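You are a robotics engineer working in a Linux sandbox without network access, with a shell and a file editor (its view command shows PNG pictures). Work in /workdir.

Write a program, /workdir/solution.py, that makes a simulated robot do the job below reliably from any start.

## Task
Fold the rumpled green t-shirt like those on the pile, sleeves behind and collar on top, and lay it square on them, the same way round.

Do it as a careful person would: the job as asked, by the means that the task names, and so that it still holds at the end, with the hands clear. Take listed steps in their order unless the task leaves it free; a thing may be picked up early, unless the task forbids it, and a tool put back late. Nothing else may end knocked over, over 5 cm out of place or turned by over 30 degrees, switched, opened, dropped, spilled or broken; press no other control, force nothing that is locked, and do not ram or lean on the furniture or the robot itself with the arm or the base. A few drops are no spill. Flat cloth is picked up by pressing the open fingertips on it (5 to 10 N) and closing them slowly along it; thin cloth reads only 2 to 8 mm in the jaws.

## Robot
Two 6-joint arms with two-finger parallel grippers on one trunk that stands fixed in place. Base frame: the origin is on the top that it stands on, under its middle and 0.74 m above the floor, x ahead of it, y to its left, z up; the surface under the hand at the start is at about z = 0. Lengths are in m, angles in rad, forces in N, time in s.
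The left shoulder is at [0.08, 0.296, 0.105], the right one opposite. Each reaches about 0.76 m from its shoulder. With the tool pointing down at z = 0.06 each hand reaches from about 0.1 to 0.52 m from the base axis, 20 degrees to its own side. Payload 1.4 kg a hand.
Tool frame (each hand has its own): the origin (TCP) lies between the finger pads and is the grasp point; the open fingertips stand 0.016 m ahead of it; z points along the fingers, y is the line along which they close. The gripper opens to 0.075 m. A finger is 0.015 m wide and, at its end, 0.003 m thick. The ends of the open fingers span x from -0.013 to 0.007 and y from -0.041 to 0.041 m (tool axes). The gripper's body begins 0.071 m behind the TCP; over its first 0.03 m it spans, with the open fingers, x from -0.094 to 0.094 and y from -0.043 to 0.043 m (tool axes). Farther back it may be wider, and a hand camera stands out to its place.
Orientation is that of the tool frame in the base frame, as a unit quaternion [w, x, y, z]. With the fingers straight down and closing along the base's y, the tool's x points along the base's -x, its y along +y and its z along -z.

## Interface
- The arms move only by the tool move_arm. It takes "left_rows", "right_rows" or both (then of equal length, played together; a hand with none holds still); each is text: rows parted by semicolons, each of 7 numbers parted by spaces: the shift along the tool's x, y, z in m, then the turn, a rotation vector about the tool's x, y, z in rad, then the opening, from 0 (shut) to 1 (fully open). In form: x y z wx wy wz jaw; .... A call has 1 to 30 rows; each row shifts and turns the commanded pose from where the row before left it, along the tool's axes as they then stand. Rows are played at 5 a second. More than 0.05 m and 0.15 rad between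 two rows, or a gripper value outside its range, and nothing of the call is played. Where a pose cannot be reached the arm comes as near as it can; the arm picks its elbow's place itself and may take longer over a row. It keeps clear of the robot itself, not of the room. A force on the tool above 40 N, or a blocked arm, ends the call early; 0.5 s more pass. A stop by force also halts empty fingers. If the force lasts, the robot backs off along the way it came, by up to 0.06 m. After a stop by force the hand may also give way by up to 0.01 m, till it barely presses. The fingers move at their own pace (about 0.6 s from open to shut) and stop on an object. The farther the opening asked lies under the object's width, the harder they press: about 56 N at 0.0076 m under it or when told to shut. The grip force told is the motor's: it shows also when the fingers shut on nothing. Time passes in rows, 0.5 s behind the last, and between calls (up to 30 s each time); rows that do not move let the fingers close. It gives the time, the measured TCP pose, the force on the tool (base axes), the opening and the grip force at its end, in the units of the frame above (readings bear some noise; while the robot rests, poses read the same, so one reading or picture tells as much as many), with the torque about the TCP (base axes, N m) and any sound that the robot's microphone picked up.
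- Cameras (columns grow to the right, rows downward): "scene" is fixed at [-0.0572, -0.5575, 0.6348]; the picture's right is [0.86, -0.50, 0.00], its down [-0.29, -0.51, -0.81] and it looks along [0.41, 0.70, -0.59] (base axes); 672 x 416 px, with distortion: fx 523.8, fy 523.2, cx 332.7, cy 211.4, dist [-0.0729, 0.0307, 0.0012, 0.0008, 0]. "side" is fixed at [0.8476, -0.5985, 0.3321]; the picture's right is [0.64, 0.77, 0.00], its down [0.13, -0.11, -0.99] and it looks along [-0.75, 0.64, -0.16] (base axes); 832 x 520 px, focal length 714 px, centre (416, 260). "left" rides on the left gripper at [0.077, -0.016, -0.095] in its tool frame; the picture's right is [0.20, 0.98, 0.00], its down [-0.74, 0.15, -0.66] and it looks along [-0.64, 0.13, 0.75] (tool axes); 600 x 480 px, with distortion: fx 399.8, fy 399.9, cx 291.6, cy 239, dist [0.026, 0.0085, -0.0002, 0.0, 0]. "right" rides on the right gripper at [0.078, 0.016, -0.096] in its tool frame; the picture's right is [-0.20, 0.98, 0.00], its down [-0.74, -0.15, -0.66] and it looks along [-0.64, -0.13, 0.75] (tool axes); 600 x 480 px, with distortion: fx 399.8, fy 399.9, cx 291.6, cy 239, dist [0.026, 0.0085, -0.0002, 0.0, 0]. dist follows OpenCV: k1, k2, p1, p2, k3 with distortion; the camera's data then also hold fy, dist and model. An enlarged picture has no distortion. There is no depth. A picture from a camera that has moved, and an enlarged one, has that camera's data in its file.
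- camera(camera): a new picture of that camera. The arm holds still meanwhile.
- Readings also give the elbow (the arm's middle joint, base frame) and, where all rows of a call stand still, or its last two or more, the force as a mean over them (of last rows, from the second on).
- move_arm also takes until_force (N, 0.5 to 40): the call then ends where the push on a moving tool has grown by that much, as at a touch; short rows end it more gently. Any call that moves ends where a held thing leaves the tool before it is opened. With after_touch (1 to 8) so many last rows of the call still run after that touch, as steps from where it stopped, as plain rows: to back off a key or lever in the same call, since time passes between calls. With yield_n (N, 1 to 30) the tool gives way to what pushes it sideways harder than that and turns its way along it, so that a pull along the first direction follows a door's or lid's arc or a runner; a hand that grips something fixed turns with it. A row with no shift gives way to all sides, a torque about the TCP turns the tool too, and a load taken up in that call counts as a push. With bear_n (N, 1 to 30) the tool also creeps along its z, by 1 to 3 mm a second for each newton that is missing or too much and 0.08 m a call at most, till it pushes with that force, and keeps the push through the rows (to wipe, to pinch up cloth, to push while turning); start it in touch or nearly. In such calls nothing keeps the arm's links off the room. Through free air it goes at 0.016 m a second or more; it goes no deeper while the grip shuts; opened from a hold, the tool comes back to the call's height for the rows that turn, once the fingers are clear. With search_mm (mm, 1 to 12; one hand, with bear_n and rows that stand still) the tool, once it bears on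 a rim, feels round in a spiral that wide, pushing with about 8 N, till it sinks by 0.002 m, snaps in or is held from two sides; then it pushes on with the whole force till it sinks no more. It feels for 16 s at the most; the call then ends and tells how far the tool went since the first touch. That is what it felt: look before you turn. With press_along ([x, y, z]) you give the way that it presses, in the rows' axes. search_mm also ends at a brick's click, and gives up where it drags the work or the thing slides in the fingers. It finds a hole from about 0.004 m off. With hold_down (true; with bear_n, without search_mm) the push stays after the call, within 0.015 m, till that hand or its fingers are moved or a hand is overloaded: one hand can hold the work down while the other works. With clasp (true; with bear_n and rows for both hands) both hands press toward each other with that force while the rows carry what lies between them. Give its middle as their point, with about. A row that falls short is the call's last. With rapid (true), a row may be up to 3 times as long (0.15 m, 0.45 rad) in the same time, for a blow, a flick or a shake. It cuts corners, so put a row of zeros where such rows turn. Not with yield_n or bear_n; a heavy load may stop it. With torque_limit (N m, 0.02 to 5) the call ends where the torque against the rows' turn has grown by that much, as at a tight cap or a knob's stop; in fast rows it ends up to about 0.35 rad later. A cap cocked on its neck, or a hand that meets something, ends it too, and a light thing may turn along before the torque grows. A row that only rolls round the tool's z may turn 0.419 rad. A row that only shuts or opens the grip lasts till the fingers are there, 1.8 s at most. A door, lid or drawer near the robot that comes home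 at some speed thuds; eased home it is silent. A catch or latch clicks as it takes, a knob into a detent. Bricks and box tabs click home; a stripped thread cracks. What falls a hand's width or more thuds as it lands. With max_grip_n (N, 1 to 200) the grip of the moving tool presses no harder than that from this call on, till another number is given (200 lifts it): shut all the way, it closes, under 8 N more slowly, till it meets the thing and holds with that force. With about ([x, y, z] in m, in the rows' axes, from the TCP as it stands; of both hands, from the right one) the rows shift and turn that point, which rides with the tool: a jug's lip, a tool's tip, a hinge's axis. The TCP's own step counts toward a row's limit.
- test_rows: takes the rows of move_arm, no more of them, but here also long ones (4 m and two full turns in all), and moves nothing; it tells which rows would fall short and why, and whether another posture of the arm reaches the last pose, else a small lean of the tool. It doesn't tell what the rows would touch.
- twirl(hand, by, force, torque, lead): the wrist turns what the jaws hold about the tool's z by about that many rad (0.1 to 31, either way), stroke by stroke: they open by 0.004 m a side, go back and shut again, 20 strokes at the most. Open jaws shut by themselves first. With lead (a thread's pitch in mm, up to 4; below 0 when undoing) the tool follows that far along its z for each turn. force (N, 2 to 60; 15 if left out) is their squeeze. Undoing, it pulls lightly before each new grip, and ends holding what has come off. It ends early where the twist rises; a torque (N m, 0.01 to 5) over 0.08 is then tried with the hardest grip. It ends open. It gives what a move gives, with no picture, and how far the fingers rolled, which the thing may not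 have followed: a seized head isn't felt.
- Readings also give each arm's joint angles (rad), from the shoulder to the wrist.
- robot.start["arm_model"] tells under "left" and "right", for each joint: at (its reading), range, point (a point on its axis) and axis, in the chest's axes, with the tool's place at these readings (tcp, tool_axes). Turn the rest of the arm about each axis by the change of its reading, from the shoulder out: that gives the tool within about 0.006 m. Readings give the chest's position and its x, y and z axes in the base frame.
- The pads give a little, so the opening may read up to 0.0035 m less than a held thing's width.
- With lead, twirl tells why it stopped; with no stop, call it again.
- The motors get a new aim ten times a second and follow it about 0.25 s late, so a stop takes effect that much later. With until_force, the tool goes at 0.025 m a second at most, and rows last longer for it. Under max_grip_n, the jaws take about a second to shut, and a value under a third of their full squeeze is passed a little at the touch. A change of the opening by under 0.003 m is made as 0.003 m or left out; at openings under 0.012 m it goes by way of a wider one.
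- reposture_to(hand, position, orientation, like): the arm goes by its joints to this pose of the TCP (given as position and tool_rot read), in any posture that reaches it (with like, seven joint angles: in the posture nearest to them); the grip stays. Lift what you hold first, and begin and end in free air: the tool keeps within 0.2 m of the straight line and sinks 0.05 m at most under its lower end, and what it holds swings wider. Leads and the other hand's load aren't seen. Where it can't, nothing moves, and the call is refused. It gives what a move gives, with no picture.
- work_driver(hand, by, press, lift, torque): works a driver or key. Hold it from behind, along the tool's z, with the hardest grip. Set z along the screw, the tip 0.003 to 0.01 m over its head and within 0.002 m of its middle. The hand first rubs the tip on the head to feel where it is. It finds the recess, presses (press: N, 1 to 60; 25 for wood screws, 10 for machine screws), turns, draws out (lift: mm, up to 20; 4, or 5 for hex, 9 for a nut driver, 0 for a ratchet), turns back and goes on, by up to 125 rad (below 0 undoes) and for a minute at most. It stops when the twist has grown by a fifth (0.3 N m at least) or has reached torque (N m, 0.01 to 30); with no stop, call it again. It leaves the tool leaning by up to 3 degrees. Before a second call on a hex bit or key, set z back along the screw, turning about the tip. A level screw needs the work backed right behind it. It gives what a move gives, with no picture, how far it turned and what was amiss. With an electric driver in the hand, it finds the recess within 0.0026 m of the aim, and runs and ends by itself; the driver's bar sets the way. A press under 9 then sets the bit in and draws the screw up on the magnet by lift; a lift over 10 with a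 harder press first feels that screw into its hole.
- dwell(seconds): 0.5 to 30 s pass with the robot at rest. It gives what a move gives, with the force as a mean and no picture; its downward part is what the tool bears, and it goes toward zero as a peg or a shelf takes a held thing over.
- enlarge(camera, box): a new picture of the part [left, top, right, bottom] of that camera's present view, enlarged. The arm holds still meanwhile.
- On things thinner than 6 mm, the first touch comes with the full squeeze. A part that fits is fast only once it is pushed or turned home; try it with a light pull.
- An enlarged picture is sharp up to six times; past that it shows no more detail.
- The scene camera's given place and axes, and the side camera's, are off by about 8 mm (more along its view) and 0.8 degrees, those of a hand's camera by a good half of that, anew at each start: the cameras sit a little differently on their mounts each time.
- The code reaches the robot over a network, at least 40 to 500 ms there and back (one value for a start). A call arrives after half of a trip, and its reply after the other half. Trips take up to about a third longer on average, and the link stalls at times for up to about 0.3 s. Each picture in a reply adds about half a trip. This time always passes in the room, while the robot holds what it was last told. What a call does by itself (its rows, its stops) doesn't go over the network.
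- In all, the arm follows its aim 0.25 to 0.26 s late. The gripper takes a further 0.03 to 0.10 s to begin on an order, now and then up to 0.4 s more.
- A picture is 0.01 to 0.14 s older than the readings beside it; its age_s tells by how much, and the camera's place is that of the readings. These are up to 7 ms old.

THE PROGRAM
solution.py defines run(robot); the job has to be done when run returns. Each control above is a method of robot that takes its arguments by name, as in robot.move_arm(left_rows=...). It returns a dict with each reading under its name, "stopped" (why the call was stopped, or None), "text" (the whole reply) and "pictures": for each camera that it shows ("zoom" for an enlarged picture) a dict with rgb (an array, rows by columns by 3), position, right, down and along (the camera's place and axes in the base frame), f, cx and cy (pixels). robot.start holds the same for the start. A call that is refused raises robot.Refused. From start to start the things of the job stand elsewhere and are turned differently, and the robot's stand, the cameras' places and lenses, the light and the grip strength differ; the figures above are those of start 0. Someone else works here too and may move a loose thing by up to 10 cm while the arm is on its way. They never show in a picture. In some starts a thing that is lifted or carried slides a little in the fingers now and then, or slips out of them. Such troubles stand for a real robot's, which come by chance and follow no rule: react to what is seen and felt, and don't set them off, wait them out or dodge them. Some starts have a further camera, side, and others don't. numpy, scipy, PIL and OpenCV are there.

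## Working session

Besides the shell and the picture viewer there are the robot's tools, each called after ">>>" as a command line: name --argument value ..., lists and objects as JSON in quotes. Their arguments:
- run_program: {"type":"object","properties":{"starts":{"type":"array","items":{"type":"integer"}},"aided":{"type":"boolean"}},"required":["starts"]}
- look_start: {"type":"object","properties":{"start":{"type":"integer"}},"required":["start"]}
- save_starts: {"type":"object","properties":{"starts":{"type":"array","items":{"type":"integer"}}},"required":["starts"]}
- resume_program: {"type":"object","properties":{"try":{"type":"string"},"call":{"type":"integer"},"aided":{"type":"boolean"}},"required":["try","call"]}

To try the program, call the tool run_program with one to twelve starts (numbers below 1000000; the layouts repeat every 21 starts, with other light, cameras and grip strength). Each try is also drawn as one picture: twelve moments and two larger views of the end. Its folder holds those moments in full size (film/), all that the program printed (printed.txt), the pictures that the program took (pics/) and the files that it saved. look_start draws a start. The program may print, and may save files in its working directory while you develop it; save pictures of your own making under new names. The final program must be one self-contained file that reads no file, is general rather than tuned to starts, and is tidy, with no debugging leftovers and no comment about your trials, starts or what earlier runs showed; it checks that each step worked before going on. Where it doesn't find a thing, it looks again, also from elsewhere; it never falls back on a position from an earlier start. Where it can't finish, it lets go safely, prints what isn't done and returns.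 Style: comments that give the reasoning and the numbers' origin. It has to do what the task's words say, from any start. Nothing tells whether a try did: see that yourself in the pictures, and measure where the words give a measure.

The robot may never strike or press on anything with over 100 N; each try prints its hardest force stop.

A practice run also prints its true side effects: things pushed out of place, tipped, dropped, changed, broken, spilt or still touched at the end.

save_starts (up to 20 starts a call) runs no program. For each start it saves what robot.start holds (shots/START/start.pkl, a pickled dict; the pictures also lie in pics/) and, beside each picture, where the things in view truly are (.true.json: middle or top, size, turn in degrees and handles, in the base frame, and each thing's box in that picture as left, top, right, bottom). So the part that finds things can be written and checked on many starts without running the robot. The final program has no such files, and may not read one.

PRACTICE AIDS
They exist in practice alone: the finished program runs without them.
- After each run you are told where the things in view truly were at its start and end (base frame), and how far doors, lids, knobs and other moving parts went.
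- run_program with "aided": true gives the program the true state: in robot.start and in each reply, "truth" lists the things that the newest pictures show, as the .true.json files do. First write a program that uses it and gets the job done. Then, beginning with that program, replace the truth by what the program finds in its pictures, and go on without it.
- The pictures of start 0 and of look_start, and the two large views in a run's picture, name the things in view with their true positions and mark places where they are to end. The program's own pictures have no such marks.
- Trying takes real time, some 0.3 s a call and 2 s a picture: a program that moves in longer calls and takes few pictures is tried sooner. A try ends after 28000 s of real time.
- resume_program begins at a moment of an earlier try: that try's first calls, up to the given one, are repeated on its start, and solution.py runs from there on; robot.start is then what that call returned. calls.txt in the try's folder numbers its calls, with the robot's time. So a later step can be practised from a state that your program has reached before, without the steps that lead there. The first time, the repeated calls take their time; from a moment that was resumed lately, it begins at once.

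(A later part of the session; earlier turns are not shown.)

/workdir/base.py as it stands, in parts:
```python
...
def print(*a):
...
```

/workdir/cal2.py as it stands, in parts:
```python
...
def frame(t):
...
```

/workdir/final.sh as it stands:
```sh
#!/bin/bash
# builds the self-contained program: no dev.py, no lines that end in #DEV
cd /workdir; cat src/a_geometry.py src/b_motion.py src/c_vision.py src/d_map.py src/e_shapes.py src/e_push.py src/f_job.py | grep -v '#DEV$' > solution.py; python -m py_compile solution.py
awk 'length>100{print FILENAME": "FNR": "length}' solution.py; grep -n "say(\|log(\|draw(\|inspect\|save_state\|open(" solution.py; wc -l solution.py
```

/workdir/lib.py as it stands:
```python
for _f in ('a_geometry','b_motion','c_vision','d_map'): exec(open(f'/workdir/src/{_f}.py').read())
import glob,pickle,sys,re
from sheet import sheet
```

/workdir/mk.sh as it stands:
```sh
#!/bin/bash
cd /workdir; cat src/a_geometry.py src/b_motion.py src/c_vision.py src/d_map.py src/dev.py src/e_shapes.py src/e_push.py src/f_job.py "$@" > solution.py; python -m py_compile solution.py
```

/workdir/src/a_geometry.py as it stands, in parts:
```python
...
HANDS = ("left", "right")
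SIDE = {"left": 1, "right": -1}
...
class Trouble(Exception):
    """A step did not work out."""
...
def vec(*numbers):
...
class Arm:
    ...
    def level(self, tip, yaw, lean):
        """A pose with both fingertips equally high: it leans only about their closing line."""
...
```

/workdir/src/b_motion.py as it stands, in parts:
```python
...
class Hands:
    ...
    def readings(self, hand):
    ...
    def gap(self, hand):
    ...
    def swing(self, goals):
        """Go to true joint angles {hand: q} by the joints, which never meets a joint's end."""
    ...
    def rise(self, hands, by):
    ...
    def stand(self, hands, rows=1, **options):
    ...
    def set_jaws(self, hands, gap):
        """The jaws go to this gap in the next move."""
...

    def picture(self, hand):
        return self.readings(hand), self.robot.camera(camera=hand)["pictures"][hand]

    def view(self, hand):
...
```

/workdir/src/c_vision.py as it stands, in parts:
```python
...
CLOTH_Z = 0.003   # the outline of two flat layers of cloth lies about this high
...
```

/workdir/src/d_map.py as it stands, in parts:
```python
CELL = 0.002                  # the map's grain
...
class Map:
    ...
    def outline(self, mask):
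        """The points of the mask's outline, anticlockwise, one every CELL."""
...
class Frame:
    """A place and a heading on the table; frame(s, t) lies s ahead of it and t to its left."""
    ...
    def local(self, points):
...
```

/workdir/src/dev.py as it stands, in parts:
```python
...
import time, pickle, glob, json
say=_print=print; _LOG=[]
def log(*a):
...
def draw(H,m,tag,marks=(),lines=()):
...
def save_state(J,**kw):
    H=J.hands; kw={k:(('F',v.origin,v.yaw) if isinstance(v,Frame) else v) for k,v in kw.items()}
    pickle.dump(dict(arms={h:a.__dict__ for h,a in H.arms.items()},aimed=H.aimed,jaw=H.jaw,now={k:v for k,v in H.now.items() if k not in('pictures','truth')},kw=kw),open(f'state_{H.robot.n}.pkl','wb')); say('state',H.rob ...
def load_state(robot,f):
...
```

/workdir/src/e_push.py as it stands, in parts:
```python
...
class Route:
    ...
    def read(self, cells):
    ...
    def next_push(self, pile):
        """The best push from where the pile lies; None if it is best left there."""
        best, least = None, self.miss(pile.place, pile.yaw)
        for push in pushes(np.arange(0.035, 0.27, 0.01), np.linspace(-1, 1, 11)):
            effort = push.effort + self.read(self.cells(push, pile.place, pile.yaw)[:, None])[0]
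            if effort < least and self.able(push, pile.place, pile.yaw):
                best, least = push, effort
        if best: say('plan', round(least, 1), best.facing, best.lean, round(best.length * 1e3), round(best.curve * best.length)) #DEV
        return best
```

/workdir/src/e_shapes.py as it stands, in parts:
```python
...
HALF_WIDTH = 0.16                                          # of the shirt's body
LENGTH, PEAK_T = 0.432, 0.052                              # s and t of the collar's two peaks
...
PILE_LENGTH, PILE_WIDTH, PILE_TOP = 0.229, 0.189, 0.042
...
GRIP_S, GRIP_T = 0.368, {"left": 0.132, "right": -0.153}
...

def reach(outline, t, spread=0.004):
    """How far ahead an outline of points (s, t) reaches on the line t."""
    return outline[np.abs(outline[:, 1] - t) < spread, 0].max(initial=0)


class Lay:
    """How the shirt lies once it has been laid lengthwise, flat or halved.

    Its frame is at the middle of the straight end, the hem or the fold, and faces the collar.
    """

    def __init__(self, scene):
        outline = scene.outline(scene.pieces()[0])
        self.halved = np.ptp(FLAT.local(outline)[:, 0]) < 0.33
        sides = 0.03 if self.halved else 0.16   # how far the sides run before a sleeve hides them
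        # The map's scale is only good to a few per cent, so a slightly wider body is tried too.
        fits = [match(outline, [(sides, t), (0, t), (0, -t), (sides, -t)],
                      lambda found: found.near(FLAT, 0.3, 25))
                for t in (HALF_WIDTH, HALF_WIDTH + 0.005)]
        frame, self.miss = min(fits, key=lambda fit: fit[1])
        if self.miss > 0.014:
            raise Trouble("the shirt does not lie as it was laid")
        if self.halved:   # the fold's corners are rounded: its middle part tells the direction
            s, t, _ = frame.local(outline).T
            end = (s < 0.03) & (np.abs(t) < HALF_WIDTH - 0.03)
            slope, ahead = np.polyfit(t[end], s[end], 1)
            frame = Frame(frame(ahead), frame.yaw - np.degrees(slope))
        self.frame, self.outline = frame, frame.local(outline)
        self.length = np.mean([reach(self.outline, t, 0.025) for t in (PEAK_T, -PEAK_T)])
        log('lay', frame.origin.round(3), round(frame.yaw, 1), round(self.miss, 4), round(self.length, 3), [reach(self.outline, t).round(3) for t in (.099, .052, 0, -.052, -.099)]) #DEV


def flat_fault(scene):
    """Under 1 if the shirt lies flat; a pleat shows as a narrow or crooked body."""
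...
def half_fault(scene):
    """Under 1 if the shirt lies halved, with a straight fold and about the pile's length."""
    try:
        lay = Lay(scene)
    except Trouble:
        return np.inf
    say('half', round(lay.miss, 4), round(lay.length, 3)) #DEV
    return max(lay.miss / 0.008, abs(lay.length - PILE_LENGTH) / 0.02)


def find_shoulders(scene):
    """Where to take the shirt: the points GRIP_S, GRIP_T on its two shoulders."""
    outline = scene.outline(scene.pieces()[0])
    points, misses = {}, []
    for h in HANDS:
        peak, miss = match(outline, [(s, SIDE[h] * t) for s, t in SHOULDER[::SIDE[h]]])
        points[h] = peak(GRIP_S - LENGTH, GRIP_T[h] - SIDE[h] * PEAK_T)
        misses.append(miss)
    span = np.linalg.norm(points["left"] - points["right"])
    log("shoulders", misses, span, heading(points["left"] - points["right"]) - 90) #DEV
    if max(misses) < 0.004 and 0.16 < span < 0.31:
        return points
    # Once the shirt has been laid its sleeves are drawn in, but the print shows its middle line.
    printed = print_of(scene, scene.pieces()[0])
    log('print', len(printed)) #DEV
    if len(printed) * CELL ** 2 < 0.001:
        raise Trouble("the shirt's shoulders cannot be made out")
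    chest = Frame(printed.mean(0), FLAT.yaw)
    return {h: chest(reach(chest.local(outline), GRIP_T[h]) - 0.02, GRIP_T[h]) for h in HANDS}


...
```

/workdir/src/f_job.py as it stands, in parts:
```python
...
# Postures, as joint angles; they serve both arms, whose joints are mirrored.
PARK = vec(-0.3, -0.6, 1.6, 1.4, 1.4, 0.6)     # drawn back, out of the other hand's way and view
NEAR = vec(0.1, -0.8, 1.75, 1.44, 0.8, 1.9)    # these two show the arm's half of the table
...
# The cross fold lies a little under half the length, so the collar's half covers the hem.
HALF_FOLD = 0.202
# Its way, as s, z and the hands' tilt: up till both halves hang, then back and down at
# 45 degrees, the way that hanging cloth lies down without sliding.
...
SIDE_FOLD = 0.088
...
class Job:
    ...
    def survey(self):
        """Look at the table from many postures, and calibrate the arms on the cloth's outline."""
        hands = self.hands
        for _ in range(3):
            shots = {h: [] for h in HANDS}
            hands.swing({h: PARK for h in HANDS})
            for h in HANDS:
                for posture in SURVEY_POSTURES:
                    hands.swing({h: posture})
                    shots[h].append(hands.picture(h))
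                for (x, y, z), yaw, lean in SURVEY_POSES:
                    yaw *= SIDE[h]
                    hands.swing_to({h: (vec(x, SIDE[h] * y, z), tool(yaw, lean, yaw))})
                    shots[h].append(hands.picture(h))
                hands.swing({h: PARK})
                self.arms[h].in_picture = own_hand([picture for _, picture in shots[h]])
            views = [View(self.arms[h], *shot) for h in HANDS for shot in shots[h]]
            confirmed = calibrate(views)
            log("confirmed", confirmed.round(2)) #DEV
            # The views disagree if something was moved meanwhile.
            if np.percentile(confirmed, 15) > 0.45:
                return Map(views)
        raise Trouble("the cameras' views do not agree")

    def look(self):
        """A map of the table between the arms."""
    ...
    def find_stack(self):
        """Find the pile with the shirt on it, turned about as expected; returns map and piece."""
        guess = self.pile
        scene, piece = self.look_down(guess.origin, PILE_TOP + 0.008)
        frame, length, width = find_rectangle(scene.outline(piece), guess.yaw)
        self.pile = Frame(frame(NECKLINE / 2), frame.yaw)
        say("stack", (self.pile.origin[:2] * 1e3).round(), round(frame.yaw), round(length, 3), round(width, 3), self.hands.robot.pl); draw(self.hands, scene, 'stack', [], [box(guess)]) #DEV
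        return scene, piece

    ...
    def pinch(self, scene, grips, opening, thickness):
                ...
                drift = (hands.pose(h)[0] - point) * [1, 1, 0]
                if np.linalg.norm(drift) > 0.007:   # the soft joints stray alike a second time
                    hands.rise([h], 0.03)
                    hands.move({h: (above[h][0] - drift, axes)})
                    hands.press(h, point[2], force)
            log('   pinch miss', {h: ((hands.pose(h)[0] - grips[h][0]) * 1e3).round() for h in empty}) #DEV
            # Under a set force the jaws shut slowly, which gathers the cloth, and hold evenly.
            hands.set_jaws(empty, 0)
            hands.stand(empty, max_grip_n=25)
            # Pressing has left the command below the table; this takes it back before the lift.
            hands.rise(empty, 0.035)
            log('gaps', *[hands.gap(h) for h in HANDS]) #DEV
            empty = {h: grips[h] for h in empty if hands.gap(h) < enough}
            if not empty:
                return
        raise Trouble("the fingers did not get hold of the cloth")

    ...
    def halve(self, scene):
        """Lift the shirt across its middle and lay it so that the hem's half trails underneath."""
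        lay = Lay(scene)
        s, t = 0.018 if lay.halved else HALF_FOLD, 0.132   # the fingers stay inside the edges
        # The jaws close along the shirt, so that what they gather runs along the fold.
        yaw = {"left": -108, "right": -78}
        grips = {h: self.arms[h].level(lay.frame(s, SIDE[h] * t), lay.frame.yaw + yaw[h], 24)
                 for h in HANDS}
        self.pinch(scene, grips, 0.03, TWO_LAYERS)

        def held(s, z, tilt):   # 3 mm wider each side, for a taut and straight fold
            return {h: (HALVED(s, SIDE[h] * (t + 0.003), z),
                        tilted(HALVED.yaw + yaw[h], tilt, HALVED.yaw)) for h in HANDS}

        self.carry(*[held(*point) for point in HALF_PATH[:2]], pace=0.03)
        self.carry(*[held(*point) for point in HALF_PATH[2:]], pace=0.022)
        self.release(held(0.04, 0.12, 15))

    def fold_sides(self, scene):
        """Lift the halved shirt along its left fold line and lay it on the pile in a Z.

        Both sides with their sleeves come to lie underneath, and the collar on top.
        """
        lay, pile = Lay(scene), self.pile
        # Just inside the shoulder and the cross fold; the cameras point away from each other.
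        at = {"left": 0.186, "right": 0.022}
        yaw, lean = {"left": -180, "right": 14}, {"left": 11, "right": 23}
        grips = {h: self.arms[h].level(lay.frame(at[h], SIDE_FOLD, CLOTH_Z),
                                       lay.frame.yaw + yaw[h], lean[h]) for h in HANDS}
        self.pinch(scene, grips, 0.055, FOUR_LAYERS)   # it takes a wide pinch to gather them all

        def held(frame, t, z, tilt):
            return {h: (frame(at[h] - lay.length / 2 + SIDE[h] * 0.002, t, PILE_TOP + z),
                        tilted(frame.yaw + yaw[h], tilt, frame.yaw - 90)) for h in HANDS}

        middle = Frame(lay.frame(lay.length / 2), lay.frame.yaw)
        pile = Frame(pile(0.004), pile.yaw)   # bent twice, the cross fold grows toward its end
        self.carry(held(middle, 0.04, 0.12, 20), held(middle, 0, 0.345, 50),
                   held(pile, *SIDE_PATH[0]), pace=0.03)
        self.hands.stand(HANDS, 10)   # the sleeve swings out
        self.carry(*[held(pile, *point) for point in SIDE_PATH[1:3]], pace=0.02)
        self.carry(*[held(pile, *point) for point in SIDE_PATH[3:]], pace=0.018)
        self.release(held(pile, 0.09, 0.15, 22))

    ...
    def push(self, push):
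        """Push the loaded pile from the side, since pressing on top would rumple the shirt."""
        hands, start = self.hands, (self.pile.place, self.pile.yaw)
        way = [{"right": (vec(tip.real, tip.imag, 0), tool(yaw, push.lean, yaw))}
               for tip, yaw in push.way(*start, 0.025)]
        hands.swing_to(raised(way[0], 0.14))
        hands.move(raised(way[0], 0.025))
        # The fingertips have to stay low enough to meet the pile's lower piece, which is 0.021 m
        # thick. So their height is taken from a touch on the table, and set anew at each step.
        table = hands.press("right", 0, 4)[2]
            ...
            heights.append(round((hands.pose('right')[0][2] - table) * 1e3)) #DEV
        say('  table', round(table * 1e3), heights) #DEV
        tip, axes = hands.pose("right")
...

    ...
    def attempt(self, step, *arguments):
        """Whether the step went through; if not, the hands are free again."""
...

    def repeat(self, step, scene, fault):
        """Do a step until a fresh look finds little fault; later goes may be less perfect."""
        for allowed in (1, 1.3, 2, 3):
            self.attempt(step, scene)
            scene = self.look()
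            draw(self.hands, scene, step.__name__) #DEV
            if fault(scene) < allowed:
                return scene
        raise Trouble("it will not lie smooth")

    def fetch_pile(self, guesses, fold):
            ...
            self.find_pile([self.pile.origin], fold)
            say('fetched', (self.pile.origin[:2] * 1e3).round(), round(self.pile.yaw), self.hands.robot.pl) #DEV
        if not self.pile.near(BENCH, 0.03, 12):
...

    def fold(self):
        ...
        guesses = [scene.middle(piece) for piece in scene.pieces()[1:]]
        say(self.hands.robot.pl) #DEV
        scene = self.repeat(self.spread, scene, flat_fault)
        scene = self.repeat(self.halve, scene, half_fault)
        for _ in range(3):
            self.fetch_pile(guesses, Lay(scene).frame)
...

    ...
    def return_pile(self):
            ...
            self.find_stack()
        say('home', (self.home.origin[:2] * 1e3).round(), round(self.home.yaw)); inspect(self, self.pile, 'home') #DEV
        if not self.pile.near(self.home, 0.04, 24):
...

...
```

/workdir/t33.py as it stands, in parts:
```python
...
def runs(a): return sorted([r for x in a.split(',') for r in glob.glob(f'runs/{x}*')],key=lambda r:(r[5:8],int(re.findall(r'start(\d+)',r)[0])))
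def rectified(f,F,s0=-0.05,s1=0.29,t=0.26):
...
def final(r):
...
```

```bash
cd /workdir && cat > t35.py <<'EOF'
from t33 import *
import matplotlib
X=[]
for r in runs('040,042,043'):
    fs=sorted(glob.glob(r+'/m_*_halve.jpg')); R=final(r)
    if not fs or not R: continue
    L=open(r+'/log.txt').read(); mm=re.findall(r'lay \[\s*(\S+)\s+(\S+).*?\] (\S+) (\S+) (\S+)',L)[-1]
    F=Frame((float(mm[0]),float(mm[1])),float(mm[2])); im,s,t=rectified(fs[-1],F)
    I=im.astype(float); g=ndimage.binary_fill_holes(ndimage.binary_opening((I[...,1]-I[...,2])/(I.sum(2)+20)>0.03,iterations=4)); l=ndimage.label(g)[0]; g=l==l[190,260]
    h=np.where(g,s,0).max(0)[::-1]; T=t[0][::-1]; H=lambda x:np.interp(x,T,ndimage.maximum_filter1d(h,5))
    cs=np.arange(-0.03,0.0301,0.002)
    score=lambda c:np.mean([H(c+k*.052)-(H(c+k*.027)+H(c+k*.077))/2 for k in(1,-1)])
    sc=np.array([score(c) for c in cs]); c=cs[sc.argmax()]
    print(f"{r[5:]:12} c {c*1e3:4.0f} peak {sc.max()*1e3:4.1f} len {(H(c+.052)+H(c-.052))/2*1e3:.0f} {mm[4]} neck {R[0].imag:4.0f} rel {R[0].imag-R[1].imag:4.0f}")
    X.append([c*1e3,R[0].imag,R[0].imag-R[1].imag])
X=np.array(X); print(np.corrcoef(X.T).round(2),X.mean(0),X.std(0),(X[:,1:]-X[:,:1]).std(0),(X[:,1:]-X[:,:1]).mean(0))
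EOF
sed -i '/import matplotlib/d' t35.py; python t35.py
```

```text
040_start0   c   -4 peak  6.3 len 216 0.216 neck  -12 rel  -16
040_start2   c   -4 peak 12.3 len 239 0.236 neck    3 rel    0
040_start3   c    6 peak 12.5 len 224 0.222 neck    7 rel    7
040_start4   c   -2 peak 10.2 len 229 0.23 neck    8 rel    2
040_start5   c    2 peak 12.0 len 229 0.227 neck    5 rel    6
040_start7   c   12 peak 12.7 len 229 0.224 neck    2 rel    4
040_start9   c   -4 peak  9.0 len 214 0.214 neck  -12 rel  -16
040_start10  c   -2 peak 12.2 len 227 0.225 neck   21 rel   14
040_start11  c   -2 peak 13.5 len 231 0.229 neck   -3 rel   -6
040_start13  c    8 peak 12.5 len 220 0.218 neck    8 rel    7
040_start17  c  -12 peak 11.3 len 227 0.224 neck    3 rel   -5
040_start23  c   10 peak 12.5 len 226 0.222 neck   14 rel   11
042_start0   c   -6 peak 11.5 len 217 0.216 neck  -12 rel  -12
042_start1   c    0 peak 12.5 len 228 0.225 neck    3 rel   -1
042_start2   c   -2 peak 12.0 len 236 0.235 neck   -4 rel   -5
042_start3   c   14 peak 12.2 len 233 0.233 neck    9 rel    3
042_start4   c    4 peak 12.2 len 233 0.232 neck    6 rel   -1
042_start6   c  -10 peak 11.5 len 232 0.23 neck   -2 rel  -10
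042_start8   c   -6 peak 12.5 len 230 0.227 neck   -2 rel  -12
042_start9   c  -10 peak  7.5 len 219 0.219 neck  -11 rel  -19
042_start10  c   -2 peak 12.8 len 233 0.231 neck    4 rel   -3
042_start12  c   12 peak 12.2 len 234 0.232 neck   14 rel    8
042_start17  c  -14 peak 12.0 len 231 0.227 neck   -5 rel  -17
042_start23  c    0 peak 12.5 len 236 0.231 neck   13 rel    9
043_start0   c  -24 peak  0.8 len 215 0.222 neck    0 rel    4
043_start5   c  -30 peak  1.0 len 213 0.211 neck   -3 rel   -5
043_start7   c   12 peak 12.2 len 229 0.226 neck    7 rel    8
043_start11  c  -30 peak  7.2 len 210 0.21 neck  -27 rel  -27
043_start13  c  -12 peak  8.8 len 218 0.216 neck  -14 rel  -10
043_start14  c  -14 peak 11.3 len 215 0.216 neck  -24 rel  -15
043_start15  c  -10 peak 13.0 len 230 0.225 neck   -3 rel   -5
043_start16  c    4 peak 12.3 len 232 0.232 neck   -4 rel   -5
043_start17  c    8 peak 11.5 len 230 0.228 neck   24 rel   17
043_start19  c   -8 peak 12.8 len 235 0.232 neck  -11 rel  -13
043_start20  c   10 peak 11.5 len 226 0.223 neck    3 rel    4
[[1.   0.63 0.65]
 [0.63 1.   0.91]
 [0.65 0.91 1.  ]] [-3.02857143  0.17084591 -2.88352303] [11.04144327 11.09894327 10.23310022] [9.50748945 8.99170034] [3.19941734 0.1450484 ]
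```

```bash
cd /workdir && for r in 015_start23 026_start13 026_start6 028_start10 028_start16 042_start8; do echo == $r; grep -B3 "left the tool" runs/$r/log.txt | sed 's/the commanded pose is now the//' | cut -c1-190; done
```

```text
== 015_start23
[45] 12s t=82.8 n=4 {'bear_n': 8}  | r [ 354 -194    3] F[ 0  1 11] g30.2/0
   pinch miss {'left': array([2., 0., 3.]), 'right': array([2., 0., 3.])}
[46] 58s t=88.4 n=1   | l [448  -1   5] F[-2  0  3] g3.6/16 | r [ 358 -193    3] F[-2  0  8] g1.6/4
[47] 38s t=90.3 n=17  stopped in row 3 (right hand): the held thing left the tool;  | l [434  12  97] F[-1  0  0] g3.4/16 | r [ 344 -198   93] F[ 0  0 -1] g1.0/0
== 026_start13
[139] 16s t=264.1 n=4 {'bear_n': 8}  | r [ 238 -127   16] F[0 0 5] g59.8/0
[140] 15s t=265.5 n=4 {'bear_n': 8}  | r [ 240 -127   15] F[-1  1  7] g59.8/0
   pinch miss {'left': array([ 3., -5.,  7.]), 'right': array([4., 1., 7.])}
[141] 83s t=270.7 n=22  stopped in row 22 (right hand): the held thing left the tool; the commanded pose is now th | l [ 405 -140   20] F[0 0 1] g14.8/3 | r [ 249 -126   16] F[ 0 -1  1] g14.
== 026_start6
[136] 13s t=287.3 n=4 {'bear_n': 16}  | r [ 225 -123   14] F[-2 -1 10] g49.5/0
[137] 21s t=289.0 n=4 {'bear_n': 16}  | r [ 230 -122   14] F[-3  0 13] g49.5/0
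   pinch miss {'left': array([  7., -17.,   5.]), 'right': array([12.,  4.,  6.])}
[138] 47s t=293.3 n=18  stopped in row 16 (left hand): the held thing left the tool;  | l [ 374 -193   18] F[ 1 -2  2] g16.9/2 | r [ 240 -119   17] F[1 1 0] g16.3/0
== 028_start10
[41] 25s t=79.3 n=4 {'bear_n': 8}  | r [394 -84   5] F[0 1 8] g30.3/0
   pinch miss {'left': array([ 1., -2.,  4.]), 'right': array([2., 1., 5.])}
[42] 84s t=85.0 n=1   | l [432 124   3] F[0 0 8] g1.9/14 | r [397 -83   5] F[2 1 7] g0.0/42
[43] 38s t=87.3 n=17  stopped in row 3 (right hand): the held thing left the tool;  | l [415 133  91] F[0 0 0] g1.7/14 | r [382 -93  95] F[0 0 1] g0.0/42
== 028_start16
[67] 9s t=144.0 n=4 {'bear_n': 8}  | r [450  10   6] F[5 2 8] g29.6/0
   pinch miss {'left': array([ 1., -2.,  7.]), 'right': array([-2., -2.,  6.])}
[68] 38s t=149.8 n=1   | l [195  52   7] F[ 0 -1  7] g2.3/6 | r [450  10   3] F[2 0 5] g0.0/40
[69] 9s t=151.5 n=1  stopped in row 1 (left hand): the held thing left the tool;   | l [191  61  27] F[0 0 0] g0.0/41 | r [449   9  11] F[0 0 0] g0.0/41
== 042_start8
[105] 6s t=180.3 n=1   | l [171  52  29] F[ 0  1 -4] g1.4/32 | r [431   9  21] F[-2 -3 -3] g3.4/29
gaps 0.0014 0.0034
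[106] 34s t=183.1 n=11   | l [275 232 222] F[ 1 -4  2] g1.4/33 | r [534 168 230] F[-4 -2  0] g2.9/27
[107] 92s t=187.6 n=16  stopped in row 16 (left hand): the held thing left the tool;  | l [209  16  21] F[0 0 0] g0.0/13 | r [469 -54  15] F[ 0 -1  0] g2.9/27
```

```bash
cd /workdir && python - <<'EOF'
def sub(f, a, b):
    s=open(f).read(); assert s.count(a)==1,(f,a,s.count(a)); open(f,'w').write(s.replace(a,b))
J='src/f_job.py'; S='src/e_shapes.py'
sub(J,'''PARK = vec(''','''BACK = vec(0.3, -0.3, 1.7, 1.3, 1.57, 0.3)     # back and inward: a hand may start close to a wall
PARK = vec(''')
sub(J,'''        hands = self.hands
        for _ in range(3):
            shots =''','''        hands = self.hands
        hands.swing({h: BACK for h in HANDS})
        for _ in range(3):
            shots =''')
sub(J,'HALF_FOLD = 0.202\n','HALF_FOLD = 0.199\n')
sub(J,'''            hands.stand(empty, max_grip_n=25)
            # Pressing has left the command below the table; this takes it back before the lift.
            hands.rise(empty, 0.035)
            log('gaps', *[hands.gap(h) for h in HANDS]) #DEV
            empty = {h: grips[h] for h in empty if hands.gap(h) < enough}
''','''            hands.stand(empty, max_grip_n=25)
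            log('shut', *[hands.gap(h) for h in HANDS]) #DEV
            hands.set_jaws([h for h in empty if hands.gap(h) < enough], opening)
            # Pressing has left the command below the table; this takes it back before the lift.
            hands.rise(empty, 0.035)
            log('gaps', *[hands.gap(h) for h in HANDS]) #DEV
            empty = {h: grips[h] for h in empty if hands.jaw[h] > 0 or hands.gap(h) < enough}
''')
sub(J,'''        s, t = 0.018 if lay.halved else HALF_FOLD, 0.132   # the fingers stay inside the edges
''','''        t = HALF_WIDTH - 0.028   # both fingers have to be on the cloth
''')
sub(J,'''        grips = {h: self.arms[h].level(lay.frame(s, SIDE[h] * t), lay.frame.yaw + yaw[h], 24)
                 for h in HANDS}
''','''        grips = {h: arm.level(lay.frame(HALF_FOLD, SIDE[h] * t), lay.frame.yaw + yaw[h], 24)
                 for h, arm in self.arms.items()}
''')
sub(J,'''        grips = {h: self.arms[h].level(lay.frame(at[h], SIDE_FOLD, CLOTH_Z),
                                       lay.frame.yaw + yaw[h], lean[h]) for h in HANDS}
''','''        grips = {h: arm.level(lay.frame(at[h], lay.neck + SIDE_FOLD, CLOTH_Z),
                              lay.frame.yaw + yaw[h], lean[h]) for h, arm in self.arms.items()}
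''')
sub(J,'''    def repeat(self, step, scene, fault):
        """Do a step until a fresh look finds little fault; later goes may be less perfect."""
        for allowed in (1, 1.3, 2, 3):
            self.attempt(step, scene)
            scene = self.look()
            draw(self.hands, scene, step.__name__) #DEV
            if fault(scene) < allowed:
                return scene
        raise Trouble("it will not lie smooth")
''','''    def lay_flat(self, scene):
        """Spread the shirt until a fresh look finds it flat; later goes may be less perfect."""
        for allowed in (1, 1.3, 1.7, 3):
            self.attempt(self.spread, scene)
            scene = self.look()
            draw(self.hands, scene, 'spread') #DEV
            if flat_fault(scene) < allowed:
                return scene
        raise Trouble("it will not lie smooth")

    def lay_halved(self, scene):
        """Halve the shirt; if a fresh look finds fault with that, spread it and begin again."""
        for allowed in (1, 1.2, 2):
            if flat_fault(scene) > 1.3:
                scene = self.lay_flat(scene)
            self.attempt(self.halve, scene)
            scene = self.look()
            draw(self.hands, scene, 'halve') #DEV
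            if allowed == 1 and REDO: half_fault(scene); continue #DEV
            if half_fault(scene) < allowed:
                return scene
        raise Trouble("it will not lie neatly halved")
''')
sub(J,'''        scene = self.repeat(self.spread, scene, flat_fault)
        scene = self.repeat(self.halve, scene, half_fault)
''','''        scene = self.lay_halved(scene)
''')
sub(J,'''                scene = self.repeat(self.halve, scene, half_fault)
''','''                raise Trouble("it came undone on its way to the pile")
''')
sub(J,"        say(self.hands.robot.pl) #DEV\n","        log(self.hands.robot.pl) #DEV\n")
for k in ("say(\"stack\"","say('  table'","say('fetched'","say('home'"): sub(J,k,k.replace('say','log'))
sub('src/e_push.py',"say('plan'","log('plan'")
sub('src/dev.py',"say('state'","log('state'")

sub(S,'''        self.length = np.mean([reach(self.outline, t, 0.025) for t in (PEAK_T, -PEAK_T)])
''','''        # The collar's peaks stand 0.012 m out of the edge 0.025 m to either side of them.
        necks = np.arange(-0.03, 0.031, 0.002)
        edge = np.array([[[reach(self.outline, neck + side * (PEAK_T + aside)) for side in (1, -1)]
                          for aside in (-0.025, 0, 0.025)] for neck in necks]).mean(2)
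        peaks = edge @ [-0.5, 1, -0.5]
        best = peaks.argmax()
        self.neck, self.length, self.peaks = necks[best], edge[best, 1], peaks[best]
''')
sub(S,'''def reach(outline, t, spread=0.004):
    """How far ahead an outline of points (s, t) reaches on the line t."""
    return outline[np.abs(outline[:, 1] - t) < spread, 0].max(initial=0)''','''def reach(outline, t):
    """How far ahead an outline of points (s, t) reaches on the line t."""
    return outline[np.abs(outline[:, 1] - t) < 1.5 * CELL, 0].max(initial=0)''')
sub(S,'''    Its frame is at the middle of the straight end, the hem or the fold, and faces the collar.
''','''    Its frame is at the middle of the straight end, the hem or the fold, and faces the collar;
    the collar's middle lies `neck` to the left, and its peaks lie `length` ahead.
''')
sub(S,'''    """Under 1 if the shirt lies halved, with a straight fold and about the pile's length."""''','''    """Under 1 if it lies halved: fold straight, about the pile's length, collar over the hem."""''')
sub(S,'''    say('half', round(lay.miss, 4), round(lay.length, 3)) #DEV
    return max(lay.miss / 0.008, abs(lay.length - PILE_LENGTH) / 0.02)
''','''    say('half', round(lay.miss, 4), round(lay.length, 3), round(lay.neck, 3), round(lay.peaks, 4)) #DEV
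    return max(lay.miss / 0.008, abs(lay.length - PILE_LENGTH) / 0.021, 2 - lay.peaks / 0.005)
''')
sub(S,'''    return {h: chest(reach(chest.local(outline), GRIP_T[h]) - 0.02, GRIP_T[h]) for h in HANDS}
''','''    # The grips lie 0.02 m inside the edge; more than 0.1 m from the print, that would be the hem's.
    return {h: chest(min(reach(chest.local(outline), GRIP_T[h]) - 0.02, 0.1), GRIP_T[h])
            for h in HANDS}
''')
sub('src/b_motion.py','''    def picture(self, hand):
''','''    def picture(self, hand):
        READ[self.robot.n + 1] = hand, self.readings(hand); pickle.dump(READ, open('readings.pkl', 'wb')) #DEV
''')
sub('src/dev.py',"say=_print=print; _LOG=[]","say=_print=print; _LOG=[]; READ={}; REDO=False")
EOF
echo '{"all":{},"7":{"REDO":true},"16":{"REDO":true},"2":{"REDO":true},"12":{"REDO":true}}' > variants.json
./final.sh; ./mk.sh src/z_dev.py; ls runs/043_start0/pics | head -5
```

```text
1273 solution.py
000_left.json
000_left.png
000_right.json
000_right.png
000_scene.json
```

>>> run_program --starts '[18,0,5,7,16,2,12,11,13,14,21,39]' --aided true

```text
start 18: the program ran to its end; ended at 400 s after 211 calls; force stops 0; side effects: none; picture: runs/044_start18/film.png
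truly, at the start (base frame, m): green t-shirt middle [0.208, -0.052, 0.009], its own corners (two of the hem, then the upper outer ends) [[0.009, -0.068, 0.002], [0.202, -0.212, 0.002], [0.36, -0.195, 0.002], [0.134, 0.172, 0.003]], the middle of its top edge [0.359, 0.031, 0.002], 63% lying open; folded green t-shirt middle [0.506, -0.296, 0.031], turned -44.0 degrees; folded green t-shirt middle [0.519, -0.294, 0.01], turned -46.0 degrees
truly, at the end (base frame, m): green t-shirt middle [0.468, -0.321, 0.053], its own corners (two of the hem, then the upper outer ends) [[0.528, -0.249, 0.044], [0.516, -0.271, 0.054], [0.468, -0.273, 0.043], [0.49, -0.327, 0.051]], the middle of its top edge [0.567, -0.263, 0.043], 27% lying open; folded green t-shirt middle [0.469, -0.315, 0.031], turned -56.0 degrees; folded green t-shirt middle [0.486, -0.311, 0.01], turned -55.0 degrees
flat 0.004 0.42
flat 0.0035 0.415
half 0.0029 0.221 0.016 0.0107
over -116 114 -96 98 542 [-12. -13.  50.]

start 0: the program ran to its end; ended at 349 s after 174 calls; force stops 0; side effects: none; picture: runs/044_start0/film.png
truly, at the start (base frame, m): green t-shirt middle [0.252, 0.024, 0.009], its own corners (two of the hem, then the upper outer ends) [[0.054, 0.009, 0.002], [0.245, -0.136, 0.002], [0.403, -0.12, 0.002], [0.18, 0.248, 0.003]], the middle of its top edge [0.404, 0.105, 0.002], 64% lying open; folded green t-shirt middle [0.506, -0.296, 0.031], turned -44.0 degrees; folded green t-shirt middle [0.519, -0.294, 0.01], turned -46.0 degrees
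truly, at the end (base frame, m): green t-shirt middle [0.507, -0.291, 0.053], its own corners (two of the hem, then the upper outer ends) [[0.569, -0.215, 0.043], [0.547, -0.241, 0.043], [0.51, -0.252, 0.045], [0.531, -0.28, 0.05]], the middle of its top edge [0.61, -0.237, 0.043], 29% lying open; folded green t-shirt middle [0.517, -0.279, 0.031], turned -53.0 degrees; folded green t-shirt middle [0.526, -0.271, 0.01], turned -52.0 degrees
flat 0.0032 0.4
half 0.0033 0.224 0.008 0.0085
over -130 110 -103 101 923 [-43. -13.  50.]

start 5: the program ran to its end; ended at 365 s after 179 calls; force stops 0; side effects: none; picture: runs/044_start5/film.png
truly, at the start (base frame, m): green t-shirt middle [0.228, -0.015, 0.009], its own corners (two of the hem, then the upper outer ends) [[0.035, -0.062, 0.002], [0.247, -0.174, 0.002], [0.401, -0.133, 0.002], [0.121, 0.195, 0.003]], the middle of its top edge [0.365, 0.09, 0.002], 64% lying open; folded green t-shirt middle [0.506, -0.296, 0.031], turned -44.0 degrees; folded green t-shirt middle [0.519, -0.294, 0.01], turned -46.0 degrees
truly, at the end (base frame, m): green t-shirt middle [0.507, -0.306, 0.055], its own corners (two of the hem, then the upper outer ends) [[0.537, -0.225, 0.044], [0.541, -0.245, 0.043], [0.532, -0.301, 0.043], [0.563, -0.301, 0.064]], the middle of its top edge [0.595, -0.238, 0.044], 28% lying open; folded green t-shirt middle [0.507, -0.298, 0.031], turned -46.0 degrees; folded green t-shirt middle [0.516, -0.287, 0.01], turned -46.0 degrees
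flat 0.0028 0.416
half 0.0047 0.226 0.0 0.0112
over -126 110 -101 98 930 [-35.   9.  50.]

start 7: the program ran to its end; ended at 533 s after 265 calls; force stops 0; side effects: none; picture: runs/044_start7/film.png
truly, at the start (base frame, m): green t-shirt middle [0.238, 0.024, 0.009], its own corners (two of the hem, then the upper outer ends) [[0.043, 0.065, 0.002], [0.187, -0.127, 0.002], [0.343, -0.156, 0.002], [0.231, 0.26, 0.003]], the middle of its top edge [0.407, 0.06, 0.002], 64% lying open; folded green t-shirt middle [0.506, -0.296, 0.031], turned -44.0 degrees; folded green t-shirt middle [0.519, -0.294, 0.01], turned -46.0 degrees
truly, at the end (base frame, m): green t-shirt middle [0.514, -0.297, 0.054], its own corners (two of the hem, then the upper outer ends) [[0.578, -0.219, 0.043], [0.56, -0.248, 0.043], [0.519, -0.273, 0.043], [0.572, -0.314, 0.057]], the middle of its top edge [0.594, -0.223, 0.048], 27% lying open; folded green t-shirt middle [0.52, -0.285, 0.031], turned -47.0 degrees; folded green t-shirt middle [0.525, -0.273, 0.01], turned -46.0 degrees
flat 0.0029 0.421
half 0.0049 0.233 0.01 0.0095
flat 0.0049 0.233
flat 0.011 0.233
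flat 0.003 0.417
half 0.0034 0.225 -0.004 0.0119
over -129 103 -96 95 1012 [-42.  12.  50.]

start 16: the program ran to its end; ended at 718 s after 349 calls; force stops 0; side effects: none; picture: runs/044_start16/film.png
truly, at the start (base frame, m): green t-shirt middle [0.282, 0.003, 0.009], its own corners (two of the hem, then the upper outer ends) [[0.173, 0.17, 0.002], [0.138, -0.067, 0.002], [0.227, -0.199, 0.002], [0.444, 0.174, 0.003]], the middle of its top edge [0.425, -0.092, 0.002], 64% lying open; folded green t-shirt middle [0.298, -0.417, 0.031], turned -89.0 degrees; folded green t-shirt middle [0.309, -0.424, 0.01], turned -91.0 degrees
truly, at the end (base frame, m): green t-shirt middle [0.288, -0.437, 0.052], its own corners (two of the hem, then the upper outer ends) [[0.391, -0.407, 0.043], [0.352, -0.422, 0.043], [0.3, -0.427, 0.042], [0.327, -0.477, 0.054]], the middle of its top edge [0.4, -0.442, 0.045], 28% lying open; folded green t-shirt middle [0.3, -0.429, 0.031], turned -91.0 degrees; folded green t-shirt middle [0.314, -0.427, 0.01], turned -90.0 degrees
flat 0.0022 0.43
half 0.0055 0.235 0.004 0.0108
flat 0.0055 0.235
flat 0.0075 0.411
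flat 0.006 0.422
flat 0.006 0.421
half 0.004 0.223 0.002 0.0111
over -126 107 -102 96 935 [-43.   8.  50.]

start 2: the program ran to its end; ended at 549 s after 289 calls; force stops 0; side effects: none; picture: runs/044_start2/film.png
truly, at the start (base frame, m): green t-shirt middle [0.291, -0.058, 0.009], its own corners (two of the hem, then the upper outer ends) [[0.174, 0.104, 0.002], [0.151, -0.135, 0.002], [0.247, -0.262, 0.002], [0.444, 0.121, 0.003]], the middle of its top edge [0.44, -0.145, 0.002], 63% lying open; folded green t-shirt middle [0.248, -0.467, 0.031], turned -89.0 degrees; folded green t-shirt middle [0.259, -0.474, 0.01], turned -91.0 degrees
truly, at the end (base frame, m): green t-shirt middle [0.249, -0.472, 0.055], its own corners (two of the hem, then the upper outer ends) [[0.311, -0.459, 0.058], [0.316, -0.471, 0.047], [0.278, -0.517, 0.043], [0.28, -0.522, 0.065]], the middle of its top edge [0.362, -0.505, 0.043], 29% lying open; folded green t-shirt middle [0.253, -0.47, 0.031], turned -102.0 degrees; folded green t-shirt middle [0.265, -0.476, 0.01], turned -102.0 degrees
flat 0.0025 0.416
half 0.0032 0.243 0.0 0.0123
flat 0.0032 0.243
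flat 0.0035 0.418
half 0.0055 0.234 -0.008 0.009
over -121 116 -105 97 927 [-26.  15.  50.]

start 12: the program ran to its end; ended at 556 s after 256 calls; force stops 0; side effects: none; picture: runs/044_start12/film.png
truly, at the start (base frame, m): green t-shirt middle [0.219, -0.058, 0.009], its own corners (two of the hem, then the upper outer ends) [[0.033, -0.127, 0.002], [0.256, -0.214, 0.002], [0.404, -0.155, 0.002], [0.088, 0.138, 0.003]], the middle of its top edge [0.343, 0.062, 0.002], 64% lying open; folded green t-shirt middle [0.506, -0.296, 0.031], turned -44.0 degrees; folded green t-shirt middle [0.519, -0.294, 0.01], turned -46.0 degrees
truly, at the end (base frame, m): green t-shirt middle [0.506, -0.305, 0.052], its own corners (two of the hem, then the upper outer ends) [[0.57, -0.219, 0.043], [0.558, -0.254, 0.043], [0.512, -0.274, 0.043], [0.552, -0.321, 0.051]], the middle of its top edge [0.585, -0.223, 0.043], 29% lying open; folded green t-shirt middle [0.509, -0.296, 0.031], turned -48.0 degrees; folded green t-shirt middle [0.519, -0.288, 0.01], turned -48.0 degrees
flat 0.0032 0.426
half 0.0084 0.242 -0.01 0.0104
flat 0.0084 0.242
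flat 0.0085 0.415
flat 0.0042 0.416
half 0.0045 0.228 -0.002 0.0115
over -127 110 -101 99 976 [-45.  11.  50.]

start 11: the program ran to its end; ended at 347 s after 181 calls; force stops 0; side effects: none; picture: runs/044_start11/film.png
truly, at the start (base frame, m): green t-shirt middle [0.269, -0.09, 0.009], its own corners (two of the hem, then the upper outer ends) [[0.076, -0.136, 0.002], [0.287, -0.249, 0.002], [0.441, -0.209, 0.002], [0.163, 0.12, 0.003]], the middle of its top edge [0.407, 0.014, 0.002], 64% lying open; folded green t-shirt middle [0.541, -0.331, 0.031], turned -44.0 degrees; folded green t-shirt middle [0.554, -0.329, 0.01], turned -46.0 degrees
truly, at the end (base frame, m): green t-shirt middle [0.523, -0.361, 0.051], its own corners (two of the hem, then the upper outer ends) [[0.528, -0.378, 0.055], [0.434, -0.35, 0.043], [0.54, -0.318, 0.043], [0.568, -0.323, 0.051]], the middle of its top edge [0.636, -0.273, 0.043], 31% lying open; folded green t-shirt middle [0.551, -0.329, 0.031], turned -43.0 degrees; folded green t-shirt middle [0.557, -0.31, 0.01], turned -43.0 degrees
flat 0.0032 0.409
half 0.0048 0.226 0.016 0.0114
over -172 105 -87 104 857 [-44.  -9.  50.]
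Not done: the shirt is not folded neatly on the pile: it overhangs the pile

start 13: the program ran to its end; ended at 360 s after 189 calls; force stops 0; side effects: none; picture: runs/044_start13/film.png
truly, at the start (base frame, m): green t-shirt middle [0.229, -0.064, 0.009], its own corners (two of the hem, then the upper outer ends) [[0.033, -0.099, 0.002], [0.238, -0.224, 0.002], [0.394, -0.193, 0.002], [0.135, 0.151, 0.003]], the middle of its top edge [0.372, 0.032, 0.002], 64% lying open; folded green t-shirt middle [0.506, -0.296, 0.031], turned -44.0 degrees; folded green t-shirt middle [0.519, -0.294, 0.01], turned -46.0 degrees
truly, at the end (base frame, m): green t-shirt middle [0.479, -0.338, 0.052], its own corners (two of the hem, then the upper outer ends) [[0.487, -0.333, 0.05], [0.401, -0.309, 0.043], [0.485, -0.27, 0.043], [0.515, -0.296, 0.047]], the middle of its top edge [0.586, -0.248, 0.043], 29% lying open; folded green t-shirt middle [0.51, -0.298, 0.031], turned -46.0 degrees; folded green t-shirt middle [0.516, -0.285, 0.01], turned -46.0 degrees
flat 0.0063 0.416
flat 0.003 0.426
half 0.0026 0.22 0.014 0.0106
over -167 102 -93 97 801 [-54. -14.  50.]
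Not done: the shirt is not folded neatly on the pile: it overhangs the pile

start 14: the program ran to its end; ended at 390 s after 167 calls; force stops 0; side effects: none; picture: runs/044_start14/film.png
truly, at the start (base frame, m): green t-shirt middle [0.235, 0.057, 0.009], its own corners (two of the hem, then the upper outer ends) [[0.039, 0.095, 0.002], [0.186, -0.095, 0.002], [0.343, -0.122, 0.002], [0.224, 0.293, 0.003]], the middle of its top edge [0.403, 0.096, 0.002], 63% lying open; folded green t-shirt middle [0.506, -0.296, 0.031], turned -44.0 degrees; folded green t-shirt middle [0.519, -0.294, 0.01], turned -46.0 degrees
truly, at the end (base frame, m): green t-shirt middle [0.508, -0.277, 0.054], its own corners (two of the hem, then the upper outer ends) [[0.537, -0.217, 0.053], [0.56, -0.229, 0.047], [0.525, -0.225, 0.042], [0.537, -0.279, 0.061]], the middle of its top edge [0.6, -0.215, 0.044], 28% lying open; folded green t-shirt middle [0.513, -0.276, 0.031], turned -54.0 degrees; folded green t-shirt middle [0.521, -0.269, 0.01], turned -52.0 degrees
flat 0.0011 0.418
half 0.0036 0.225 0.014 0.0091
over -119 117 -99 103 976 [-33. -12.  50.]

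start 21: the program ran to its end; ended at 506 s after 240 calls; force stops 0; side effects: none; picture: runs/044_start21/film.png
truly, at the start (base frame, m): green t-shirt middle [0.252, 0.024, 0.009], its own corners (two of the hem, then the upper outer ends) [[0.054, 0.009, 0.002], [0.245, -0.136, 0.002], [0.403, -0.12, 0.002], [0.18, 0.248, 0.003]], the middle of its top edge [0.404, 0.105, 0.002], 64% lying open; folded green t-shirt middle [0.506, -0.296, 0.031], turned -44.0 degrees; folded green t-shirt middle [0.519, -0.294, 0.01], turned -46.0 degrees
truly, at the end (base frame, m): green t-shirt middle [0.501, -0.302, 0.054], its own corners (two of the hem, then the upper outer ends) [[0.539, -0.232, 0.049], [0.577, -0.254, 0.043], [0.494, -0.273, 0.043], [0.541, -0.269, 0.043]], the middle of its top edge [0.574, -0.222, 0.043], 27% lying open; folded green t-shirt middle [0.505, -0.296, 0.031], turned -41.0 degrees; folded green t-shirt middle [0.508, -0.281, 0.01], turned -40.0 degrees
flat 0.0073 0.397
flat 0.0065 0.399
flat 0.0038 0.393
half 0.0063 0.22 -0.008 0.0087
over -119 107 -96 103 924 [-41.  12.  50.]

start 39: the program ran to its end; ended at 368 s after 190 calls; force stops 0; side effects: none; picture: runs/044_start39/film.png
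truly, at the start (base frame, m): green t-shirt middle [0.208, -0.052, 0.009], its own corners (two of the hem, then the upper outer ends) [[0.009, -0.068, 0.002], [0.202, -0.212, 0.002], [0.36, -0.195, 0.002], [0.134, 0.172, 0.003]], the middle of its top edge [0.359, 0.031, 0.002], 63% lying open; folded green t-shirt middle [0.506, -0.296, 0.031], turned -44.0 degrees; folded green t-shirt middle [0.519, -0.294, 0.01], turned -46.0 degrees
truly, at the end (base frame, m): green t-shirt middle [0.502, -0.3, 0.054], its own corners (two of the hem, then the upper outer ends) [[0.542, -0.223, 0.046], [0.566, -0.23, 0.043], [0.539, -0.269, 0.042], [0.535, -0.303, 0.053]], the middle of its top edge [0.573, -0.223, 0.051], 27% lying open; folded green t-shirt middle [0.497, -0.303, 0.031], turned -43.0 degrees; folded green t-shirt middle [0.499, -0.287, 0.01], turned -44.0 degrees
flat 0.0047 0.417
flat 0.005 0.417
half 0.0046 0.213 0.004 0.01
over -108 119 -110 106 996 [-36.  -1.  50.]
```

```bash
cd /workdir && for s in 0 2 5 7 11 12 13 14 16 18 21 39; do echo $s $(grep -h "^shut\|^gaps" runs/044_start$s/log.txt | tail -2) $(grep -h "pinch miss" runs/044_start$s/log.txt | tail -1 | sed 's/array//g') $(grep -c ">>" runs/044_start$s/log.txt); done; python res.py 044 pat | cut -c1-200; python stacks.py 044 0 6; cp v/a.png v/b.png; python t33.py 044 >/dev/null; grep -h "^stack\|^plan\|^home\|table\|^pile\|^fetched" runs/044_start18/log.txt
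```

```text
0 shut 0.0057 0.0051 gaps 0.0054 0.0051 pinch miss {'left': ([ 0., -3., 4.]), 'right': ([2., 4., 8.])} 0
2 shut 0.0051 0.0057 gaps 0.0057 0.0057 pinch miss {'left': ([-0., -2., 0.]), 'right': ([2., 2., 5.])} 0
5 shut 0.0061 0.0051 gaps 0.0061 0.0051 pinch miss {'left': ([ 1., -1., 1.]), 'right': ([3., 6., 6.])} 0
7 shut 0.0063 0.0056 gaps 0.0063 0.0056 pinch miss {'left': ([ 2., -1., 4.]), 'right': ([3., 5., 8.])} 0
11 shut 0.0038 0.0059 gaps 0.0035 0.0059 pinch miss {'left': ([ 5., -2., 2.]), 'right': ([2., 6., 5.])} 0
12 shut 0.0061 0.0051 gaps 0.0061 0.005 pinch miss {'left': ([ 2., -1., 5.]), 'right': ([4., 5., 6.])} 0
13 shut 0.0036 0.0043 gaps 0.0036 0.0043 pinch miss {'left': ([ 5., -3., 2.]), 'right': ([1., 1., 9.])} 0
14 shut 0.0047 0.0052 gaps 0.0047 0.0052 pinch miss {'left': ([ 2., -1., 3.]), 'right': ([3., 3., 9.])} 0
16 shut 0.0055 0.0055 gaps 0.0051 0.0055 pinch miss {'left': ([ 2., -1., 2.]), 'right': ([4., 5., 5.])} 0
18 shut 0.0053 0.005 gaps 0.005 0.005 pinch miss {'left': ([ 1., -1., 7.]), 'right': ([2., 2., 6.])} 0
21 shut 0.0065 0.0058 gaps 0.0065 0.0058 pinch miss {'left': ([ 1., -3., 1.]), 'right': ([2., 3., 8.])} 0
39 shut 0.0056 0.0045 gaps 0.0056 0.0045 pinch miss {'left': ([ 2., -2., 4.]), 'right': ([-0., 0., 4.])} 0
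044_start0   C ( -99, -87, 10) ( 100, -84,  7) (  87,  92, 12) ( -92,  90, 10) hem (  79,  26,  1) (  47,  18,  1) cuff (  11,  30,  3) (  11,  -5,  8) neck (  99, -14,  1) top 35 mid ( -15,   1, 11) 
044_start2   C (-108, -61, 19) ( 107, -80, 15) ( 110,  78,  5) (-110,  78, 18) hem (  55,  25, 17) (  63,  15,  5) cuff (  36, -38,  1) (  38, -42, 23) neck ( 114,  -9,  1) top 32 mid (  -3,  -1, 13) 
044_start5   C (-111, -68, 20) (  95, -86,  4) (  94,  86,  9) (-106,  76, 18) hem (  71,  36,  2) (  60,  18,  1) cuff (  15, -16,  1) (  37, -37, 22) neck ( 103, -13,  1) top 32 mid (  -7,  -2, 12) 
044_start7   C (-121, -65, 25) (  95, -84, 15) (  92,  87,  7) ( -95,  87, 16) hem (  87,  13,  1) (  54,   5,  1) cuff (   8,  13,  1) (  19, -53, 15) neck (  97,  -2,  6) top 33 mid ( -12,  -1, 12) 
044_start11  C (-170, -57, -2) ( 113, -69, -1) (  85,  81, 18) (-106,  86, 21) hem ( -51, -14, 13) ( -95,  74,  1) cuff (   1,  18,  1) (  15,  -5,  9) neck (  98, -20,  1) top 40 mid ( -43,   2, 10) 
044_start12  C (-106, -78, 16) (  87, -99, 14) (  95,  95,  9) ( -98,  92, 15) hem (  97,  20,  1) (  65,   1,  1) cuff (  16,  18,  1) (  16, -44,  9) neck ( 104,   7,  1) top 31 mid (  -9,  -1, 10) 
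044_start13  C (-168, -64,  2) (  91, -76,  1) (  75,  87,  8) (-108,  73, 19) hem ( -39,  -9,  8) ( -86,  68,  1) cuff (   2,  40,  1) (   7,  -0,  5) neck (  90, -15,  1) top 41 mid ( -49,  -5, 10) 
044_start14  C ( -79, -84, 16) ( 111, -96,  4) (  92,  87, 15) ( -96,  87, 14) hem (  52,  38, 12) (  65,  13,  7) cuff (  38,  37,  1) (  18, -13, 19) neck ( 103,   4,  3) top 35 mid (  -6,   4, 12) 
044_start16  C (-114, -80, 21) (  95, -87, 19) (  91,  91, 10) (-107,  83, 14) hem (  91,  28,  1) (  53,  12,  1) cuff (   1,   6,  0) (  28, -43, 12) neck ( 100,  -7,  3) top 30 mid ( -11,  -5, 10) 
044_start18  C (-102, -85, 14) ( 111, -85,  0) (  95,  86, 17) ( -95,  76, 18) hem (  85,  25,  2) (  64,  14, 13) cuff (  22,  39,  1) (  11, -19,  9) neck ( 109,  -8,  1) top 31 mid (  -4,  -1, 11) 
044_start21  C ( -88, -81,  1) (  92, -84,  6) (  98,  89, 15) (-115,  75, 15) hem (  70,  23,  7) (  79, -20,  1) cuff (   9,  28,  1) (  44,  -4,  1) neck ( 100,   5,  1) top 30 mid (  -8,   4, 12) 
044_start39  C ( -93, -63, 12) ( 112, -84, 16) (  90,  90, 13) ( -84,  88, 16) hem (  90,  26,  4) ( 101,   3,  1) cuff (  54,  -5,  1) (  27, -26, 11) neck ( 111,   3,  9) top 29 mid (   6,   0, 12) 
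pile [ 0.522 -0.273  0.   ] 49 0.209 0.173 1008
pile [ 0.403 -0.224  0.   ] 78 0.21 0.185 1029
fetched [ 405. -217.] 78  pile [382, -240, -14.0]
pile [ 0.387 -0.234  0.   ] 78 0.21 0.186 1023
fetched [ 389. -227.] 78  pile [365, -250, -14.0]
stack [ 390. -209.] 80 0.187 0.166  pile [365, -250, -14.0]
plan 3.2 -90 36 145 -28
  table 6 [6, 3, 3, 2, 2, 3, 4, 4]
stack [ 511. -282.] 37 0.187 0.161  pile [469, -315, -56.0]
home [ 527. -267.] 49
```

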